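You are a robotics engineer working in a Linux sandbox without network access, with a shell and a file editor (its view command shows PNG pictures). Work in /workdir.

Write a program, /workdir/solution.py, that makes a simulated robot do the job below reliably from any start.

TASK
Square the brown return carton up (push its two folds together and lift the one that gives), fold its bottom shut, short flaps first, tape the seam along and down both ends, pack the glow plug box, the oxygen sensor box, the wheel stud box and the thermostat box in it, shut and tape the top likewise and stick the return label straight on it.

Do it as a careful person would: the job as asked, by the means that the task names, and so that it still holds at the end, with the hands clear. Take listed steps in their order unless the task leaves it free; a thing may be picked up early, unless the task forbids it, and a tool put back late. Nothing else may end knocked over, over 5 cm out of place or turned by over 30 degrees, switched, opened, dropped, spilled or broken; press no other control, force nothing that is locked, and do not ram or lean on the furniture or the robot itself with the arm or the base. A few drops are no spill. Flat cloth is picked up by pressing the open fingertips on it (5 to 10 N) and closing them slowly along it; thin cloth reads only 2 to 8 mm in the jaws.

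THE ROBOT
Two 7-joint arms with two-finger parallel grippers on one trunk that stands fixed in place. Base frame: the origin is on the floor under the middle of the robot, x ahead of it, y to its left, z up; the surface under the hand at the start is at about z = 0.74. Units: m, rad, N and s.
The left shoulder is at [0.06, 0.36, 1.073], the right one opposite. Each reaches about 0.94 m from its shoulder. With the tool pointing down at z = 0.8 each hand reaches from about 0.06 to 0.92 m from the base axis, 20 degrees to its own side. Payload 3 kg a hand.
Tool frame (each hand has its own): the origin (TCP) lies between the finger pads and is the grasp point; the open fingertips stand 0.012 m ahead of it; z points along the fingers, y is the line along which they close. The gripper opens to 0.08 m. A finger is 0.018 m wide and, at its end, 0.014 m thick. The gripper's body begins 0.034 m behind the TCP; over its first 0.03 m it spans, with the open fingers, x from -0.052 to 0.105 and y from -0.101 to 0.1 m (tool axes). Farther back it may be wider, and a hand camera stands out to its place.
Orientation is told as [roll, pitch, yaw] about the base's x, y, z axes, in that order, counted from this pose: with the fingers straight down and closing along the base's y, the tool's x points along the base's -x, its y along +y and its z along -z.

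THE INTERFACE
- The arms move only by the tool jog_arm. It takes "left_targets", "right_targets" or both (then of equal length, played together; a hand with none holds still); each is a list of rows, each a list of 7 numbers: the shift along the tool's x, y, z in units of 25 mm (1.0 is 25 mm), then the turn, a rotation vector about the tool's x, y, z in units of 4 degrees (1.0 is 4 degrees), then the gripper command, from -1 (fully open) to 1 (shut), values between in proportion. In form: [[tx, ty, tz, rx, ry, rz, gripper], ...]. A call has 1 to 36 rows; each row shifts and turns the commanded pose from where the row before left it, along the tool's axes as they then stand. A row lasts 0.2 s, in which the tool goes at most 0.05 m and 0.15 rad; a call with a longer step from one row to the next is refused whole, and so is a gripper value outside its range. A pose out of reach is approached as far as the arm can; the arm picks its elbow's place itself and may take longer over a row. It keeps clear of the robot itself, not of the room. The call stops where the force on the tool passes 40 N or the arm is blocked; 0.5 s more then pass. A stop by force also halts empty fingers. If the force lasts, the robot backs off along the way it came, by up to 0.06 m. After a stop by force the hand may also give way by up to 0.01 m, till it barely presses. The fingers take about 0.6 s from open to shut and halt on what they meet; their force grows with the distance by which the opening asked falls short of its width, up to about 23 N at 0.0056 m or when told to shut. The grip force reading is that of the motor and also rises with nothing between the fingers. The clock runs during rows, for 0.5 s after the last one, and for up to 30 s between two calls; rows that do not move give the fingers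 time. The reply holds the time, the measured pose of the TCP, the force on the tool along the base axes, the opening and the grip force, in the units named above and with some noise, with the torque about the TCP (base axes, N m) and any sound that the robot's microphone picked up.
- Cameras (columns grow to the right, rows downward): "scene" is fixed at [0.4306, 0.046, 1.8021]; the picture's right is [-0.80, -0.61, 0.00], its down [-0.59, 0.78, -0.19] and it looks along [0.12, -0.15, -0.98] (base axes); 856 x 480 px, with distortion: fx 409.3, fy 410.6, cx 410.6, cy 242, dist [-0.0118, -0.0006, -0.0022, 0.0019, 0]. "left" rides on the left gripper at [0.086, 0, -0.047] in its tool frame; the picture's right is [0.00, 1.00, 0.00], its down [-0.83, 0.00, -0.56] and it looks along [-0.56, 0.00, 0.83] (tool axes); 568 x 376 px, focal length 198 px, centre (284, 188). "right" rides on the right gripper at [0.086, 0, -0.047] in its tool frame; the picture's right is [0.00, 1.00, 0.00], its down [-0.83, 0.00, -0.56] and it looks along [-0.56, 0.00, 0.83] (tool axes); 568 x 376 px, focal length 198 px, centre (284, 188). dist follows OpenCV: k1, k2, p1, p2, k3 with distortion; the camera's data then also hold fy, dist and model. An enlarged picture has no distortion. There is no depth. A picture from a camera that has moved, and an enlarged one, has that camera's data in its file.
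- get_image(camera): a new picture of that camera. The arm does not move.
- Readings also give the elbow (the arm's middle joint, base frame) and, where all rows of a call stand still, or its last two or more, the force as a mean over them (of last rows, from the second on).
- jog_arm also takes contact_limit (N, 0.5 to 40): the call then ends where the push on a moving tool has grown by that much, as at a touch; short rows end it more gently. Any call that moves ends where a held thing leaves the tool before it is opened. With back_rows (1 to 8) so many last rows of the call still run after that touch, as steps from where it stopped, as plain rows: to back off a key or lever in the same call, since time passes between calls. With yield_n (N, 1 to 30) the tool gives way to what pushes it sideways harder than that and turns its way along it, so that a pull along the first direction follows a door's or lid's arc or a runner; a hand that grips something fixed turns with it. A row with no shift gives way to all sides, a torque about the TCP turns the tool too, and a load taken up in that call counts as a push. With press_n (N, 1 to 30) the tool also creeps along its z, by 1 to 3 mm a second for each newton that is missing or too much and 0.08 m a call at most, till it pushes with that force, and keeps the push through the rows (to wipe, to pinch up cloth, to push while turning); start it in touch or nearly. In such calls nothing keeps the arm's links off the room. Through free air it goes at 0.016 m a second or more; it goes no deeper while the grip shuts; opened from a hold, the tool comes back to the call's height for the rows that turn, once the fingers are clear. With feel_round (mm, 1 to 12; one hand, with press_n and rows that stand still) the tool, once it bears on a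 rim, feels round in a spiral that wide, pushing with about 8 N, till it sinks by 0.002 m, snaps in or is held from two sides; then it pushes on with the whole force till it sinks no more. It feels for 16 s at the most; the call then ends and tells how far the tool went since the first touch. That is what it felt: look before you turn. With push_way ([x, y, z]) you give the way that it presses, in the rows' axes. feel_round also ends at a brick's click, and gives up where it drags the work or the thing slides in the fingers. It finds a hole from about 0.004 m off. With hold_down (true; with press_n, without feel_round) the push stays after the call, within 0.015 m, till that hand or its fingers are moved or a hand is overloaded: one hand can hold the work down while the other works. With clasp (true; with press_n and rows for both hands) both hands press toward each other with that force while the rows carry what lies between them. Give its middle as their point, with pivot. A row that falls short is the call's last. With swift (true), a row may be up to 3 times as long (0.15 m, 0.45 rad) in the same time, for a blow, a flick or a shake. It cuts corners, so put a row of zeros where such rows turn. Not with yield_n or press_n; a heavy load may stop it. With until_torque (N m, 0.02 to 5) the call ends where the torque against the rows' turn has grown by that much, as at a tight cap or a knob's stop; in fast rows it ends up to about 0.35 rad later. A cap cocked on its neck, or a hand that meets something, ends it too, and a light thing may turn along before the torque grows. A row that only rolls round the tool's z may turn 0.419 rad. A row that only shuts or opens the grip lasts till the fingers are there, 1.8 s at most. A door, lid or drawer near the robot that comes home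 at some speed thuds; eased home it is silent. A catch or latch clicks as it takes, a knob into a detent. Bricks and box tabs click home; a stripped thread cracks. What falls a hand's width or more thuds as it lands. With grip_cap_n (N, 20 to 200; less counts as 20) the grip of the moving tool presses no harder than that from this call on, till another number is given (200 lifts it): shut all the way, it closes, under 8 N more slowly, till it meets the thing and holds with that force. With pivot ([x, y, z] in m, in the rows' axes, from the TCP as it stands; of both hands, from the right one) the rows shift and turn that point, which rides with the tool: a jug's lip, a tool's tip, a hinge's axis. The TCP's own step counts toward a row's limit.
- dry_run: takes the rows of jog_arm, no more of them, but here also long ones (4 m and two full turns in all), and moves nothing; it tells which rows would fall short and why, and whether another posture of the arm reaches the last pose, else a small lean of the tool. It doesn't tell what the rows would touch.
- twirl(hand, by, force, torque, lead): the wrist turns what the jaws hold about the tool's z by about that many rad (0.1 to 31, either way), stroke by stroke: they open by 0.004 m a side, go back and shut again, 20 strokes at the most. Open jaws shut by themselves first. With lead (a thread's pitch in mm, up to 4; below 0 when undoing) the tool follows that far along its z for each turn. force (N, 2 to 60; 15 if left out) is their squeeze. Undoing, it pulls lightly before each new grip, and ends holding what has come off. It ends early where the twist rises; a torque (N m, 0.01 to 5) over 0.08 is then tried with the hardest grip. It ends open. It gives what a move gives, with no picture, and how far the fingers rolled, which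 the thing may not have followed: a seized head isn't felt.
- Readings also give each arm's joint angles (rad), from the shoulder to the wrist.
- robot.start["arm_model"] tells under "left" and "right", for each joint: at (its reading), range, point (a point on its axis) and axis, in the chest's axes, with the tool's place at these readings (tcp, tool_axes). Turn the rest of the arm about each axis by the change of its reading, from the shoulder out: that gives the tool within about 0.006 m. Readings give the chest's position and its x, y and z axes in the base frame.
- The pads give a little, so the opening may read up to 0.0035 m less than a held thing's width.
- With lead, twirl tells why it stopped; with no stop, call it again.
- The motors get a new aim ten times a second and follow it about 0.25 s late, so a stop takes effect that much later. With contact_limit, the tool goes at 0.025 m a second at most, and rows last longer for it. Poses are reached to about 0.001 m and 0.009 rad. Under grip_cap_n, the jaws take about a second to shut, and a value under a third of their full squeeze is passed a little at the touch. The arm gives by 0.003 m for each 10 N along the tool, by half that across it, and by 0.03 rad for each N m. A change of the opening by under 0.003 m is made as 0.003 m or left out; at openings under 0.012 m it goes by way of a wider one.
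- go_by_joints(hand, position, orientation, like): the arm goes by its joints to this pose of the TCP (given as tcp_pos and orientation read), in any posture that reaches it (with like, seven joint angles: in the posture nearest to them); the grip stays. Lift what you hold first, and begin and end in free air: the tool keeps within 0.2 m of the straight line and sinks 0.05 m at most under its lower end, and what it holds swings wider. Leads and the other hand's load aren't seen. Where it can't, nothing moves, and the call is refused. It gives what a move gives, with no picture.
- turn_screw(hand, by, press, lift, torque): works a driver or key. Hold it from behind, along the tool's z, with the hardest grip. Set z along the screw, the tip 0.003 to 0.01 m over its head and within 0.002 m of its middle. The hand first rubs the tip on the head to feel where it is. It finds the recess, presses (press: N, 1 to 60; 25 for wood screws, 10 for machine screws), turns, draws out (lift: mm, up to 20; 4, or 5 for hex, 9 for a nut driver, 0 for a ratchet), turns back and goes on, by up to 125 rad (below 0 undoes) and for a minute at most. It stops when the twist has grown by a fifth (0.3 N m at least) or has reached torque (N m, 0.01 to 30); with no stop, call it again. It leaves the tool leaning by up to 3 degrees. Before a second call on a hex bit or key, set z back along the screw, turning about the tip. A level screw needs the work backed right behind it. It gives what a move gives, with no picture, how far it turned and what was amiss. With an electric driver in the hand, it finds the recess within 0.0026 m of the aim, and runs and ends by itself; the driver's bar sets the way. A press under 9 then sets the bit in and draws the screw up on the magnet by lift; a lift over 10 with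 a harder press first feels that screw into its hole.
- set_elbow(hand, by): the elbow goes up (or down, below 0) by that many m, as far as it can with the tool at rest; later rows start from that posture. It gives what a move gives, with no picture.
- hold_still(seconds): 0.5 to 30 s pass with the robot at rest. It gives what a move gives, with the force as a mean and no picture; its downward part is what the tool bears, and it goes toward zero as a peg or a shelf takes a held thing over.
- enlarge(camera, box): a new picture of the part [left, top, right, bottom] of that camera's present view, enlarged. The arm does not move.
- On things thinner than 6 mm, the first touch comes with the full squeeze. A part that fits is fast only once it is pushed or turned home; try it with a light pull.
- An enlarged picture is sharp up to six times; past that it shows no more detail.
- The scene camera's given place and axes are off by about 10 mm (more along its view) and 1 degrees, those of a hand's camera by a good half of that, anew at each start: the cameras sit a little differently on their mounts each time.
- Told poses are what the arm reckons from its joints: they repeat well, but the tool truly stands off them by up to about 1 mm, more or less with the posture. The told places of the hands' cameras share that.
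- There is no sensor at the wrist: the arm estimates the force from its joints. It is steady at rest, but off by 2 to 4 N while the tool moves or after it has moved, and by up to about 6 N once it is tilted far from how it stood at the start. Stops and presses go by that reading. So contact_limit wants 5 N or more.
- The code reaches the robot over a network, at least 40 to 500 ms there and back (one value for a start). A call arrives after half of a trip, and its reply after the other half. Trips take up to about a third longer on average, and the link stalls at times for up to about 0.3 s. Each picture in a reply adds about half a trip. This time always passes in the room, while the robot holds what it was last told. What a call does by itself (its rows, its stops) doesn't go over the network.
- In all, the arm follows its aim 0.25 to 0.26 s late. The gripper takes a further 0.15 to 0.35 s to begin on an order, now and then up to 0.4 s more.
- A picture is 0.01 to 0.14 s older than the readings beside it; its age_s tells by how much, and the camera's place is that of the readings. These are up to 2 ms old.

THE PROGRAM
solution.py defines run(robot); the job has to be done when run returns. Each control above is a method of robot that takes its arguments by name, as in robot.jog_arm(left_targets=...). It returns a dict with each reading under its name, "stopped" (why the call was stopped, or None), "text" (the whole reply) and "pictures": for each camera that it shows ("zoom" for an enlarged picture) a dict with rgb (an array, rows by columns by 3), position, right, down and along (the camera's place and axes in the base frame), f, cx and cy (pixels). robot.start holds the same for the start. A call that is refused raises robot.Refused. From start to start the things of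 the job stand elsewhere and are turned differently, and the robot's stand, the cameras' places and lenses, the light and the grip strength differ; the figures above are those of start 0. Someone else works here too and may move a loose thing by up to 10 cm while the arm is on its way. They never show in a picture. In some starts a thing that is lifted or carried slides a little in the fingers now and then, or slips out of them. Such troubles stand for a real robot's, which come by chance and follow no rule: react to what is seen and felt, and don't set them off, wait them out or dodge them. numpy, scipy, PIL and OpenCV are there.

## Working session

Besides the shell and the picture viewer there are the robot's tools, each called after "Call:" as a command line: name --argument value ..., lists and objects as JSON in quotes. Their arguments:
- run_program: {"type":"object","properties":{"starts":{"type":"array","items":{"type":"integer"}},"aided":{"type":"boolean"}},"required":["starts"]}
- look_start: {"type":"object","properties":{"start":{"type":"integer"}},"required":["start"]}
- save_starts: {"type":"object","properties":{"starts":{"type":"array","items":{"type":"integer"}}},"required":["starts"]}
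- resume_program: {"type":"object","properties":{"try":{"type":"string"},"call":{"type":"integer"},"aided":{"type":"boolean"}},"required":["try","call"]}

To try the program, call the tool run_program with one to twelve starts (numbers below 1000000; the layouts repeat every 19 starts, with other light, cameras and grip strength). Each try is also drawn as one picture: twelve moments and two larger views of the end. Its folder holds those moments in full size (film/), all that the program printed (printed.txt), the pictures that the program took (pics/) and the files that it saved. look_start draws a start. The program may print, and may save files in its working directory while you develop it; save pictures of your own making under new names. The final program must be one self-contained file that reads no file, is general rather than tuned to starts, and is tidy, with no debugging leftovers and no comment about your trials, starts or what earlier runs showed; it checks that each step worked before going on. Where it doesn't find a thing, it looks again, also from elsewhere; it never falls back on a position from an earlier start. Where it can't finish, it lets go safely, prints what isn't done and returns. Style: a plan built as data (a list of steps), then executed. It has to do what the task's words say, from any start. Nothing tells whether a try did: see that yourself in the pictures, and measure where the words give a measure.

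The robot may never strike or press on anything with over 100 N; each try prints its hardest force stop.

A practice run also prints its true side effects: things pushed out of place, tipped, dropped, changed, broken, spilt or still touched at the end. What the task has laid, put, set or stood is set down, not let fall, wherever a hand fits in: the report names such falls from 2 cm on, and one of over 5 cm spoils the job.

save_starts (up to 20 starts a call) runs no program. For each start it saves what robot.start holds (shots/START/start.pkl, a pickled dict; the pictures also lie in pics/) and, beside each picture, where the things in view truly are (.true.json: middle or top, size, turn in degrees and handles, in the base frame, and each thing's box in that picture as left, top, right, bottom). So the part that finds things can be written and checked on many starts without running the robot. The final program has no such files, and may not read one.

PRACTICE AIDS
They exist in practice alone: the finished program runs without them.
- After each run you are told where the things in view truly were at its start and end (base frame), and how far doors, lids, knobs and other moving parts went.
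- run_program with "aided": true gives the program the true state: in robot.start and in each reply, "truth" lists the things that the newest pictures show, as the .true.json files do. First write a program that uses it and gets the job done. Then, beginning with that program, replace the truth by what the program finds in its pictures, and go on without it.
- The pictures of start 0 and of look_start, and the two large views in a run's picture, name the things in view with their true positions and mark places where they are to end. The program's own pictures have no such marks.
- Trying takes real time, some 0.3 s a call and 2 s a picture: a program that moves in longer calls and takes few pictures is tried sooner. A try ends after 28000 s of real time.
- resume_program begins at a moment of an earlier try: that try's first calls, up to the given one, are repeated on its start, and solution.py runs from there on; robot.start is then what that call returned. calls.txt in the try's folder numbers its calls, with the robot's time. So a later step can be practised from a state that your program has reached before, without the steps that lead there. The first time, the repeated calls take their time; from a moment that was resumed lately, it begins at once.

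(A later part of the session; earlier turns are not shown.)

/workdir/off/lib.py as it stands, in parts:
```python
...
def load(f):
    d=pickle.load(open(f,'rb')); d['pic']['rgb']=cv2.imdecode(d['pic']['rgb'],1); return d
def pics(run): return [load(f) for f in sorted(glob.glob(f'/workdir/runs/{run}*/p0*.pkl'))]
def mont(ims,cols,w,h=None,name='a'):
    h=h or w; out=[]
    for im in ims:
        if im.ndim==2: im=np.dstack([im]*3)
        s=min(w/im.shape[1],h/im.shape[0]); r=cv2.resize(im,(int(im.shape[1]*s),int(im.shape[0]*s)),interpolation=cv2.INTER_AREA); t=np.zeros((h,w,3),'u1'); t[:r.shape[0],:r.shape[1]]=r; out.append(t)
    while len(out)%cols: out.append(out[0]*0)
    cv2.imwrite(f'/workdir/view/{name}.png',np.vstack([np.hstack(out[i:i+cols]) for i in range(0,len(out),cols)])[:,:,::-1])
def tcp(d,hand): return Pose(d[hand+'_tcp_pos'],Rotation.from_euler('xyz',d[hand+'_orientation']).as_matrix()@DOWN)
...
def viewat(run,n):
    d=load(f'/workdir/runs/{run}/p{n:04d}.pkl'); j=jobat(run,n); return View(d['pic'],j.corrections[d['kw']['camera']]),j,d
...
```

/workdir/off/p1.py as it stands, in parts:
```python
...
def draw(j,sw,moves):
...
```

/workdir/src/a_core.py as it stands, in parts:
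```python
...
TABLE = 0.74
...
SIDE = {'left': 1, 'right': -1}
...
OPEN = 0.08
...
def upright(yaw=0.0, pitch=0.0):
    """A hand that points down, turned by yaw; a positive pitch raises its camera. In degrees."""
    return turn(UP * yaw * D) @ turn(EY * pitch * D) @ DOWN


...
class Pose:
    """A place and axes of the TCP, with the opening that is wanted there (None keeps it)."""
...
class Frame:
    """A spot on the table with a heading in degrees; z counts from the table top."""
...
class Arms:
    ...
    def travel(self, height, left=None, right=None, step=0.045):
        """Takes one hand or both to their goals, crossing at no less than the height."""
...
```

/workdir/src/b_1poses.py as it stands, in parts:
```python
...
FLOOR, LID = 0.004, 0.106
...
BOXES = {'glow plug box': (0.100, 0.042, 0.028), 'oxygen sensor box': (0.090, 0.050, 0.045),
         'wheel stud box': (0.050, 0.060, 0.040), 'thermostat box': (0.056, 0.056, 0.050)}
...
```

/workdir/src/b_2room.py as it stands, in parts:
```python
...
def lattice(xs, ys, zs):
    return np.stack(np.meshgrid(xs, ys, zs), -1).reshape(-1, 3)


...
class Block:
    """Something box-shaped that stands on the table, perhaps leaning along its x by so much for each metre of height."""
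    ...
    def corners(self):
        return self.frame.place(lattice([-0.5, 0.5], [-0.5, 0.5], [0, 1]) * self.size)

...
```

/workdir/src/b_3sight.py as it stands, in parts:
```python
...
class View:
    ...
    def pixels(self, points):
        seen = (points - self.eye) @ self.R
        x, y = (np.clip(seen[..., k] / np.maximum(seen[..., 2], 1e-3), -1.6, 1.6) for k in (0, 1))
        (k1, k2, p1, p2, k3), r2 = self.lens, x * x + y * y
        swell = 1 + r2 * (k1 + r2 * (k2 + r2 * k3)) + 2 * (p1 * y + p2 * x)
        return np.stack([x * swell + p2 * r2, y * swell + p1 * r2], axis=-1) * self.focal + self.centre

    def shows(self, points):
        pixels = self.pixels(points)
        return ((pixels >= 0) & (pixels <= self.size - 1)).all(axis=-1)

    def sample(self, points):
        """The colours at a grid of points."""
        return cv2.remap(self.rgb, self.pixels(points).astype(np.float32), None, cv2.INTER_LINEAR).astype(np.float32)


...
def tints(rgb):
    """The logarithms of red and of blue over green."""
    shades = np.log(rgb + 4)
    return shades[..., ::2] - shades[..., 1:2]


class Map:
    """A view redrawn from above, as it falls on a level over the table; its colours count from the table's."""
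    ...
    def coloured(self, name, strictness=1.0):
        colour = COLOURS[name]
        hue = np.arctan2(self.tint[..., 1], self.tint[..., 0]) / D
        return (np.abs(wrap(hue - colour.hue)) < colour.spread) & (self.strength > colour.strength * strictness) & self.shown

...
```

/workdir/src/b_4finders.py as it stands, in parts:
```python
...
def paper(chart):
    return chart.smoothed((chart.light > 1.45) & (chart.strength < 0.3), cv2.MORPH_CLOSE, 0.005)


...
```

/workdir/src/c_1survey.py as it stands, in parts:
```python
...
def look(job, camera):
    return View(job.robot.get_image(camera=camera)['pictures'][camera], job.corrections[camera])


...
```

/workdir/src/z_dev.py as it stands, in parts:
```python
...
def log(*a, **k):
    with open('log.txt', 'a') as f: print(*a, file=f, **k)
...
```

View /workdir/view/a.png

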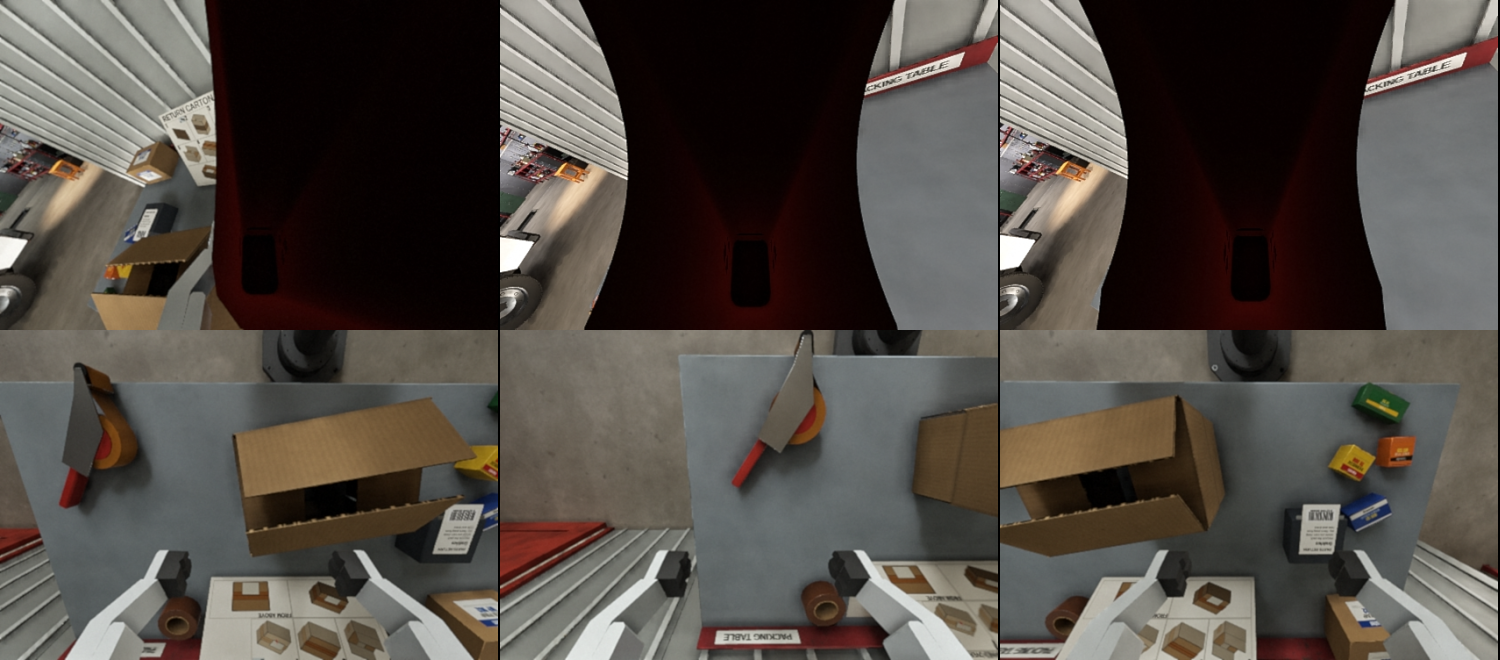

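```bash
cd /workdir && python3 - <<'E'
exec(open('off/lib.py').read())
import os
for r in sorted(glob.glob('runs/08[34]*')+glob.glob('runs/07[68]*')):
    out=[]
    for f in sorted(glob.glob(r+'/p0*.pkl')):
        d=pickle.load(open(f,'rb'))
        if not (0.015<d['right_finger_gap']<0.03 or d['tag']=='grasp' and d['kw']['camera']=='right'): continue
        T=[t for t in d.get('truth',[]) if 'gun' in t['name']]
        p=tcp(d,'right')
        if T: out.append(f"{d['tag'][:4]} t={d['t']:.0f} {np.int32(np.round((np.array(T[0]['centre'])-p.p)@p.R*1000))} g={d['right_finger_gap']*1000:.1f}/{d['right_gripper_force']:.0f}")
    print(r[5:],' | '.join(out[:6]))
print(T)
E
sed -n 150,175p runs/084_start66/calls.txt | tr '\n' ';'; grep -n "held thing" -B3 runs/03[56]_start12/log.txt | sed 's/ @@.*//' | cut -c1-170
```

```text
076_start38 tape t=915 [-50  17  16] g=22.1/28 | tape t=915 [-50  17  16] g=22.1/28
076_start40 
078_start39 
078_start41 
078_start44 
083_start41 gras t=261 [-50  20  15] g=56.0/0 | held t=280 [-48  16  15] g=22.0/30
083_start44 gras t=290 [-50  17  16] g=56.0/0 | held t=312 [-48  18  16] g=22.0/44
083_start46 gras t=359 [-49  20  14] g=56.1/0 | held t=379 [-50  16  16] g=22.1/29 | tape t=427 [-49  17  16] g=22.1/29 | tape t=427 [-49  17  16] g=22.1/29 | gras t=481 [-48  17  15] g=56.1/0 | held t=501 [-49  18  16] g=22.1/29
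084_start58 
084_start59 gras t=219 [-50  17  14] g=55.9/0 | held t=238 [-51  18  14] g=21.9/41 | gras t=717 [-49  17  16] g=55.9/0 | held t=736 [-50  17  16] g=21.9/41 | tape t=816 [-49  17  17] g=21.9/41 | tape t=816 [-49  17  17] g=21.9/41
084_start61 
084_start62 gras t=334 [-49  17  14] g=55.6/0 | held t=356 [-49  18  14] g=21.9/32
084_start64 gras t=309 [-50  18  15] g=56.0/0 | held t=331 [-49  19  15] g=22.0/33
084_start65 gras t=286 [-50  19  15] g=55.5/0 | held t=305 [-51  18  14] g=21.8/30 | tape t=346 [-51  18  14] g=21.8/30 | tape t=346 [-51  18  14] g=21.8/30 | gras t=395 [-47  18  16] g=55.9/0 | held t=414 [-49  17  15] g=21.8/30
084_start66 gras t=225 [-49  19  15] g=55.9/0 | held t=245 [-50  18  14] g=22.1/38
084_start67 
[{'name': 'red tape gun', 'centre': [0.628, -0.485, 1.057], 'size': [0.307, 0.125, 0.058], 'yaw': 100.0, 'tilt': 90, 'foot_top_z': [0.893, 1.221], 'handles': [[0.634, -0.516, 1.146]]}]
150 217.8 s get_image;151 218.0 s dry_run;152 219.9 s jog_arm;153 220.0 s get_image;154 222.3 s jog_arm;155 225.0 s jog_arm;156 225.0 s get_image;157 226.9 s jog_arm;158 229.1 s jog_arm;159 229.1 s dry_run;160 233.5 s jog_arm;161 235.5 s go_by_joints;162 237.7 s go_by_joints;163 240.0 s go_by_joints;164 245.1 s go_by_joints;165 245.1 s get_image;166 245.2 s dry_run;167 249.5 s jog_arm;168 250.3 s set_elbow;169 252.9 s jog_arm;170 253.7 s jog_arm;171 254.4 s jog_arm;172 255.2 s jog_arm;173 255.9 s jog_arm;174 256.7 s jog_arm;175 257.4 s jog_arm;runs/035_start12/log.txt-1-wheel stud box room 0.009000000000000077
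runs/035_start12/log.txt-2-glow plug box room 0.031751216370173654
runs/035_start12/log.txt:3:#16   !jog_arm stopped in row 5 (left hand): the held thing left the tool; the commanded pose is now the measured one
--
runs/035_start12/log.txt-11-           ~~~~~~~~~^^^^^^^^^^^^^^^^^^^^^^^^^^^^^^^
runs/035_start12/log.txt-12-  File "solution.py", line 185, in move
runs/035_start12/log.txt-13-    raise Trouble('a move was cut short: ' + why)
runs/035_start12/log.txt:14:<run_path>.Trouble: a move was cut short: stopped in row 5 (left hand): the held thing left the tool; the commanded pose is now the measured o
--
runs/036_start12/log.txt-1-wheel stud box room 0.009000000000000077
runs/036_start12/log.txt-2-#5 t=10 grip | l e=[-1,0,-1] F=[1,-1,0] g=49.3
runs/036_start12/log.txt:3:#7   !jog_arm stopped in row 4 (left hand): the held thing left the tool; the commanded pose is now the measured one
runs/036_start12/log.txt:4:retry a move was cut short: stopped in row 4 (left hand): the held thing left the tool; the commanded pose is now the measured one
```

```bash
cd /workdir; head -5 runs/084_start61/log.txt | cut -c1-150; grep -h "scene misses" runs/084*/log.txt; grep "thermostat" runs/084_start62/log.txt | grep see | head -5; grep -A3 "see oxy.*packed" runs/084_start64/log.txt | head -2| cut -c1-200; grep -B4 "!jog_arm right" runs/084_start65/log.txt | head -5 | cut -c1-170; python3 - <<'E'
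exec(open('off/lib.py').read())
P=pics('084_start61')
ims=[d['pic']['rgb'] for d in P[:12] if d['kw']['camera']=='scene']
print(P[0]['pic']['position'])
ims+=[[d for d in pics('084_start62') if d['kw']['camera']=='left'][-1]['pic']['rgb']]
ims+=[[d for d in pics('084_start64') if d['kw']['camera']=='left' and 'oxygen' in d['tag']][1]['pic']['rgb']]
ims+=[cv2.imread(sorted(glob.glob('runs/084_start65/trouble*.png'))[0])[:,:,::-1],cv2.imread('runs/084_start59/trouble453.png')[:,:,::-1],cv2.imread('runs/084_start58/trouble67.png')[:,:,::-1]]
mont(ims,4,400,270)
print([t for t in pics('084_start67')[-1]['all'].values() if 'gun' in t['name']])
E
```

```text
== 0 check the cameras RESUME 1 t=1.1
scene misses [ 0.3  1.  48.5 11.1]
TROUBLE the scene camera does not make out the fingers
#26   S trouble24 carton=[552,-264,742]/-87/0 oxygen=[600,103,762]/95/0 thermostat=[586,-64,765]/-24/0 wheel=[697,169,760]/36/0
#46   !dry_run left hand would fall short: row 6 (row 6: the arm is stretched; short by 0.023 m and 0.0 rad; no clear posture reaches the last pose fr
scene misses [0.1 0.4 0.1 0.5 0.2 0.3]
scene misses [0.4 0.2 0.4 0.2 0.2 0.1]
scene misses [ 0.3  1.  48.5 11.1]
scene misses [0.4 0.3 0.6 0.2 0.2 0.1]
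scene misses [0.7 0.5 0.7 0.5 0.1 0.2]
scene misses [0.2 0.7 0.2 0.6 0.1 0.2]
scene misses [0.  0.1 0.2 0.2 0.3 0.3]
scene misses [0.1 0.4 0.2 0.6 0.1 0.3]
#394   see thermostat box hover room 12 NONE
#401   see thermostat box hover room 12 NONE
#409   see thermostat box hover room 12 NONE
#416   see thermostat box hover room 12 NONE
TROUBLE the thermostat box is not where it seems to be
#361   see oxygen sensor box packed NONE
TROUBLE the oxygen sensor box does not show in the carton
== 7 tape the bottom RESUME 174 t=275.8
#184 t=287 grip | r e=[-2,-2,-2] F=[0,0,0] g=21.8/29 @@ [-0.7, 0.8, 0.3, 1.9, -0.2, 0.2, -0.5]
#204 t=320 hold | l e=[3,0,12] F=[-1,0,20] g=78.8 @@ [0.6, 0.5, 0.0, 1.7, 0.6, 0.6, -1.2]
  wall d=-2.5 F=2.5 True
  seam z=3.3 F=6.8 True  seam z=2.6 F=9.8 True#219   !jog_arm right hand out of reach, approached as far as the arm can: row 6 (row 6: the arm would meet the other arm; s
[ 0.12 -1.07  1.67]
[{'name': 'red tape gun', 'centre': [0.849, -0.604, 0.769], 'size': [0.307, 0.125, 0.058], 'yaw': 0.0, 'tilt': 0, 'foot_top_z': [0.74, 0.798], 'handles': [[0.755, -0.62, 0.769]]}]
```

View /workdir/view/a.png

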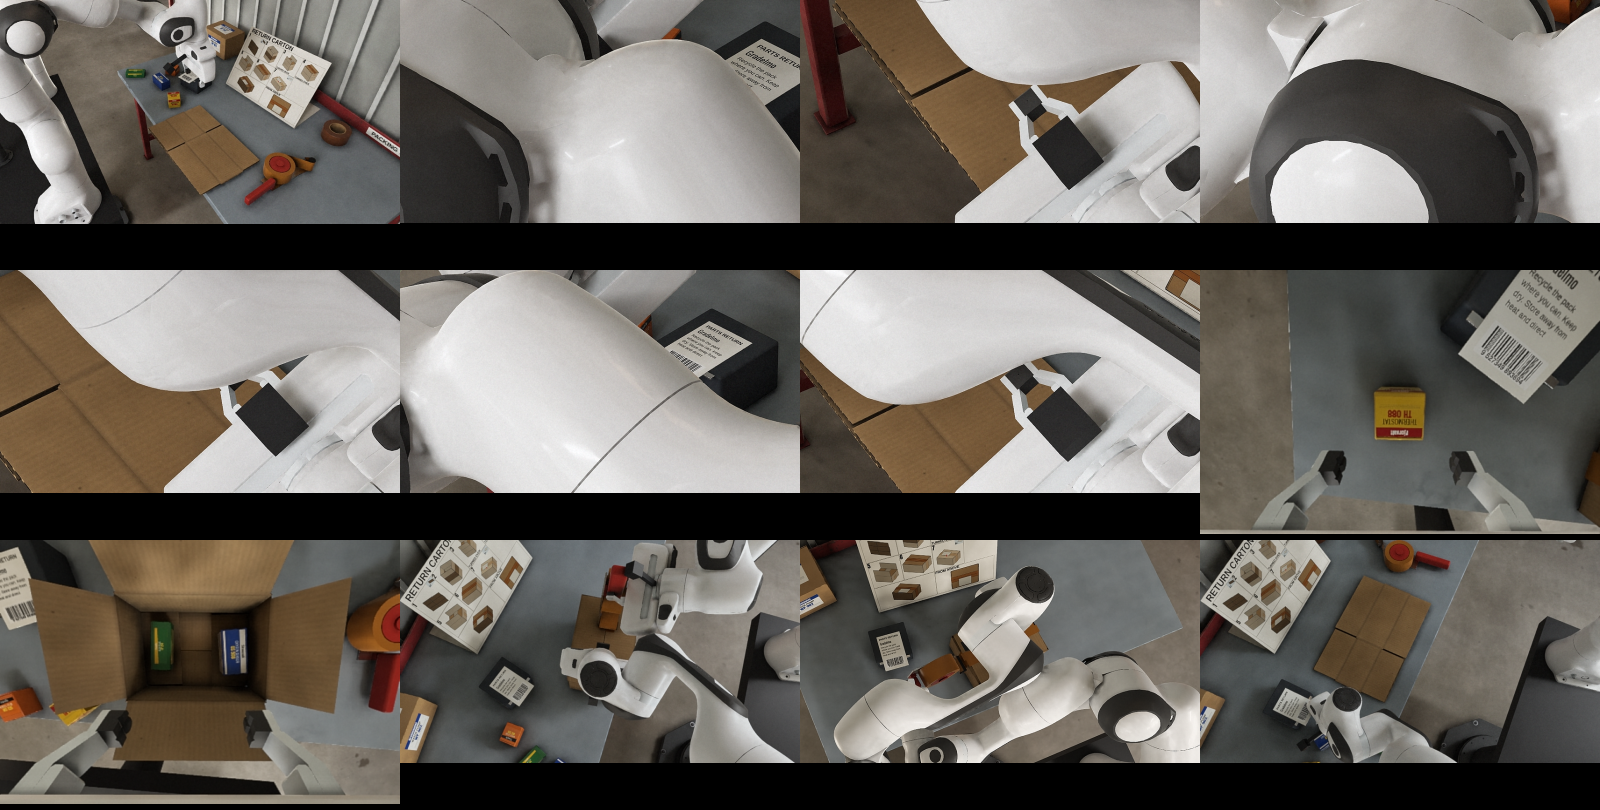

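Call:
save_starts --starts '[100,101,102,103,104,105,106,107,108,109,110,111,112,113,114,115,116,117,118,119]'

```text
shots/100: start.pkl, pics/000_scene.true.json, pics/000_right.true.json, pics/000_left.true.json
shots/101: start.pkl, pics/000_scene.true.json, pics/000_right.true.json, pics/000_left.true.json
shots/102: start.pkl, pics/000_scene.true.json, pics/000_right.true.json, pics/000_left.true.json
shots/103: start.pkl, pics/000_scene.true.json, pics/000_right.true.json, pics/000_left.true.json
shots/104: start.pkl, pics/000_scene.true.json, pics/000_right.true.json, pics/000_left.true.json
shots/105: start.pkl, pics/000_scene.true.json, pics/000_right.true.json, pics/000_left.true.json
shots/106: start.pkl, pics/000_scene.true.json, pics/000_right.true.json, pics/000_left.true.json
shots/107: start.pkl, pics/000_scene.true.json, pics/000_right.true.json, pics/000_left.true.json
shots/108: start.pkl, pics/000_scene.true.json, pics/000_right.true.json, pics/000_left.true.json
shots/109: start.pkl, pics/000_scene.true.json, pics/000_right.true.json, pics/000_left.true.json
shots/110: start.pkl, pics/000_scene.true.json, pics/000_right.true.json, pics/000_left.true.json
shots/111: start.pkl, pics/000_scene.true.json, pics/000_right.true.json, pics/000_left.true.json
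shots/112: start.pkl, pics/000_scene.true.json, pics/000_right.true.json, pics/000_left.true.json
shots/113: start.pkl, pics/000_scene.true.json, pics/000_right.true.json, pics/000_left.true.json
shots/114: start.pkl, pics/000_scene.true.json, pics/000_right.true.json, pics/000_left.true.json
shots/115: start.pkl, pics/000_scene.true.json, pics/000_right.true.json, pics/000_left.true.json
shots/116: start.pkl, pics/000_scene.true.json, pics/000_right.true.json, pics/000_left.true.json
shots/117: start.pkl, pics/000_scene.true.json, pics/000_right.true.json, pics/000_left.true.json
shots/118: start.pkl, pics/000_scene.true.json, pics/000_right.true.json, pics/000_left.true.json
shots/119: start.pkl, pics/000_scene.true.json, pics/000_right.true.json, pics/000_left.true.json
```

Call:
save_starts --starts '[120,121,122,123,124,125,126,127,128,129,130,131,132,133,134,135,136,137,138,139]'

```text
shots/120: start.pkl, pics/000_scene.true.json, pics/000_right.true.json, pics/000_left.true.json
shots/121: start.pkl, pics/000_scene.true.json, pics/000_right.true.json, pics/000_left.true.json
shots/122: start.pkl, pics/000_scene.true.json, pics/000_right.true.json, pics/000_left.true.json
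shots/123: start.pkl, pics/000_scene.true.json, pics/000_right.true.json, pics/000_left.true.json
shots/124: start.pkl, pics/000_scene.true.json, pics/000_right.true.json, pics/000_left.true.json
shots/125: start.pkl, pics/000_scene.true.json, pics/000_right.true.json, pics/000_left.true.json
shots/126: start.pkl, pics/000_scene.true.json, pics/000_right.true.json, pics/000_left.true.json
shots/127: start.pkl, pics/000_scene.true.json, pics/000_right.true.json, pics/000_left.true.json
shots/128: start.pkl, pics/000_scene.true.json, pics/000_right.true.json, pics/000_left.true.json
shots/129: start.pkl, pics/000_scene.true.json, pics/000_right.true.json, pics/000_left.true.json
shots/130: start.pkl, pics/000_scene.true.json, pics/000_right.true.json, pics/000_left.true.json
shots/131: start.pkl, pics/000_scene.true.json, pics/000_right.true.json, pics/000_left.true.json
shots/132: start.pkl, pics/000_scene.true.json, pics/000_right.true.json, pics/000_left.true.json
shots/133: start.pkl, pics/000_scene.true.json, pics/000_right.true.json, pics/000_left.true.json
shots/134: start.pkl, pics/000_scene.true.json, pics/000_right.true.json, pics/000_left.true.json
shots/135: start.pkl, pics/000_scene.true.json, pics/000_right.true.json, pics/000_left.true.json
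shots/136: start.pkl, pics/000_scene.true.json, pics/000_right.true.json, pics/000_left.true.json
shots/137: start.pkl, pics/000_scene.true.json, pics/000_right.true.json, pics/000_left.true.json
shots/138: start.pkl, pics/000_scene.true.json, pics/000_right.true.json, pics/000_left.true.json
shots/139: start.pkl, pics/000_scene.true.json, pics/000_right.true.json, pics/000_left.true.json
```

```bash
cd /workdir && python3 - <<'E'
exec(open('off/lib.py').read())
import json,collections
L=collections.defaultdict(list)
for f in glob.glob('shots/*/start.pkl'):
    n=int(f.split('/')[1]); L[n%19].append((n,pickle.load(open(f,'rb'))['pictures']['scene']['position']))
for r in glob.glob('runs/069*')+glob.glob('runs/084*'):
    n=int(r.split('start')[1]); 
    for f in sorted(glob.glob(r+'/p0*.pkl')):
        d=pickle.load(open(f,'rb'))
        if d['kw']['camera']=='scene': L[n%19].append((n,d['pic']['position'])); break
for k in sorted(L): print(k,' '.join('%d:(%.2f,%.2f,%.2f)'%(n,*p) for n,p in sorted(L[k],key=lambda x:x[0])))
E
```

```text
0 0:(0.43,0.05,1.80) 38:(0.38,-0.04,1.80) 114:(0.42,0.04,1.80) 133:(0.38,0.12,1.78)
1 1:(0.47,0.22,1.78) 39:(0.51,-0.03,1.81) 58:(0.53,0.25,1.79) 115:(0.51,0.34,1.75) 134:(0.49,0.12,1.80)
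2 2:(0.25,0.30,2.14) 40:(0.40,0.19,1.83) 59:(0.41,0.12,1.84) 116:(0.38,0.11,1.84) 135:(0.34,-0.01,1.84)
3 3:(0.01,0.43,1.99) 41:(0.30,-0.11,1.85) 117:(0.30,0.03,1.84) 136:(0.32,0.09,1.83)
4 4:(0.29,-0.04,1.77) 42:(0.29,0.07,1.75) 61:(0.12,-1.07,1.67) 118:(0.46,-0.19,1.82) 137:(0.43,-0.76,1.55)
5 5:(0.36,-0.04,1.76) 43:(0.35,0.01,1.74) 62:(0.18,-0.20,2.07) 100:(0.35,-0.05,1.75) 119:(0.48,-0.30,1.78) 138:(0.36,-0.06,1.76)
6 6:(0.27,0.16,1.76) 44:(0.23,-0.13,1.79) 101:(0.26,-0.01,1.79) 120:(0.14,0.06,2.12) 139:(0.13,0.10,1.74)
7 7:(0.14,0.16,2.09) 45:(0.15,0.06,2.12) 64:(0.38,0.13,1.78) 102:(0.26,-0.05,1.79) 121:(0.20,0.13,1.74)
8 8:(0.58,-0.37,1.80) 46:(0.56,-0.10,1.84) 65:(0.61,0.21,1.79) 103:(0.58,-0.22,1.83) 122:(0.13,-1.03,1.55)
9 9:(0.22,0.31,2.07) 47:(0.30,0.30,2.10) 66:(0.45,-0.14,1.81) 104:(0.47,-0.20,1.80) 123:(0.45,0.01,1.81)
10 10:(0.51,-0.06,1.80) 67:(0.51,-0.34,1.77) 105:(0.37,-0.71,1.50) 124:(0.45,-0.21,1.78)
11 11:(0.19,-0.06,1.78) 106:(0.03,-0.13,2.09) 125:(0.34,0.06,1.82)
12 12:(0.39,0.10,1.78) 107:(0.34,-0.58,2.08) 126:(0.50,0.05,1.81)
13 13:(0.51,-0.28,1.80) 108:(0.53,-0.08,1.83) 127:(0.27,-1.04,1.64)
14 14:(0.42,0.10,1.81) 109:(0.26,0.18,2.12) 128:(0.32,0.31,2.11)
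15 15:(0.28,0.01,1.92) 110:(0.35,0.18,2.11) 129:(0.31,-0.86,1.52)
16 16:(0.53,0.14,1.76) 111:(0.48,-0.05,1.79) 130:(0.52,0.04,1.78)
17 17:(0.28,0.14,1.93) 112:(0.45,0.01,1.79) 131:(0.47,-0.12,1.81)
18 18:(0.44,-0.06,1.80) 113:(0.35,-0.29,1.76) 132:(-0.17,0.53,2.20)
```

```bash
cd /workdir; python3 - <<'E'
exec(open('off/lib.py').read())
ims=[pickle.load(open(f'shots/{n}/start.pkl','rb'))['pictures']['scene']['rgb'] for n in (137,122,105,127,129,107,132,3,128)]
mont(ims,3,500,281)
E
```

```text
(no output)
```

View /workdir/view/a.png

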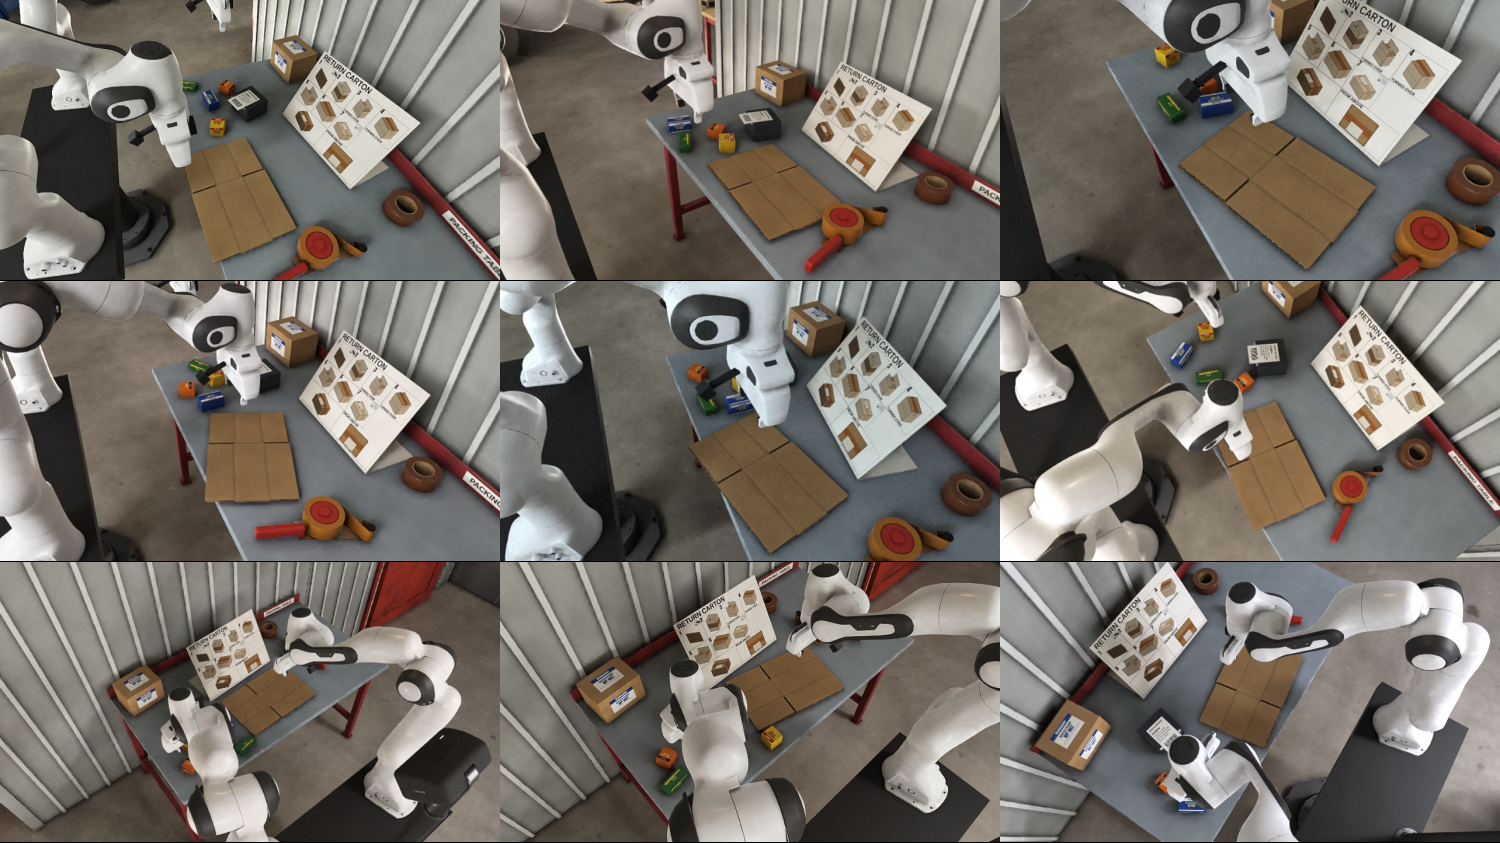

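```bash
cd /workdir
python3 - <<'E'
exec(open('off/lib.py').read())
ims=[]
for run,n,name,floor in (('084_start62',394,'thermostat box',0),('084_start64',361,'oxygen sensor box',FLOOR)):
    v,j,d=viewat(run,n); t=d['all'][name]; ch=Map(v,t['centre'],floor+0.04,0.11,0.0006)
    rgb=np.uint8(v.sample(ch.points)); m=ch.coloured(name); p=paper(ch); r=ch.coloured('red')
    ims+=[rgb,np.dstack([r*255,m*255,p*255]).astype('u1')]
    hue=np.arctan2(ch.tint[...,1],ch.tint[...,0])/D; k=ch.draw([Block(Frame(t['centre'],t['yaw']),(0.04,0.04,0.04)).corners()])>0
    print(np.percentile(hue[k],[10,30,50,70,90]),np.percentile(ch.strength[k],[10,50,90]),np.percentile(ch.light[k],[10,50,90]))
    strip = lattice(np.linspace(0.55, 0.8, 26), np.linspace(-0.7, 0.3, 101), [TABLE])[None]
    tb = v.sample(strip)[v.shows(strip)]; tb = tb[np.linalg.norm(tints(tb), axis=1) < 0.25]; print(len(tb),np.median(tb,axis=0))
mont(ims,4,300)
E
```

```text
[-79.03 -78.31 -77.45 -74.73 -45.96] [1.14 1.39 1.59] [0.76 1.22 1.32]
830 [68. 71. 67.]
[-57.28  -8.86  84.57 105.17 117.72] [0.06 0.23 0.69] [0.53 0.9  1.63]
566 [89.5 91.  89. ]
```

View /workdir/view/a.png

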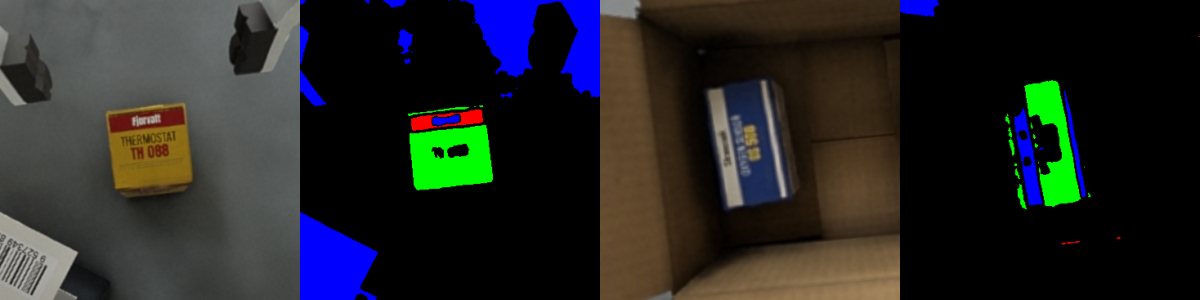

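```bash
cd /workdir/src && cat > t3.py <<'E'
def script(job):
    A=job.arms; R=job.robot
    V=[((0.55,0.2,0.45,0,12),(0.55,-0.42,0.45,0,12)),((0.55,0.2,0.45,-50,12),(0.55,-0.42,0.45,50,12)),((0.55,0.25,0.45,40,12),(0.55,-0.45,0.45,-40,12)),
       ((0.55,0.08,0.33,0,25),(0.55,-0.3,0.33,0,25)),((0.45,0.35,0.45,-20,0),(0.45,-0.6,0.45,20,0))]
    R.get_image(camera='scene')
    for k,v in enumerate(V):
        R.tag=f'v{k}'
        A.travel(0.33,**{h:Pose([x,y,TABLE+z],upright(a,b),OPEN) for h,(x,y,z,a,b) in zip(SIDE,v)})
        views={h:look(job,h) for h in SIDE}
        if k==0:
            for n,h,r in [(n,'left',0.1) for n in BOXES]+[('return label','left',0.12),('red tape gun','right',0.22),('carton','right',0.3)]:
                if n not in R.truth: continue
                s=np.array(R.truth[n]['centre'])-[0,0.085*(n=='carton'),0]; w=views[h]; R.tag=n
                if not w.shows(s): log('unseen',n); continue
                m,half=w.pixels(s),w.focal*r/((s-w.eye)@w.R[:,2])
                R.enlarge(camera=h,box=[int(x) for x in np.clip([m-half,m+half],0,w.size).ravel()])
E
./B t3.py
```

```text
(no output)
```

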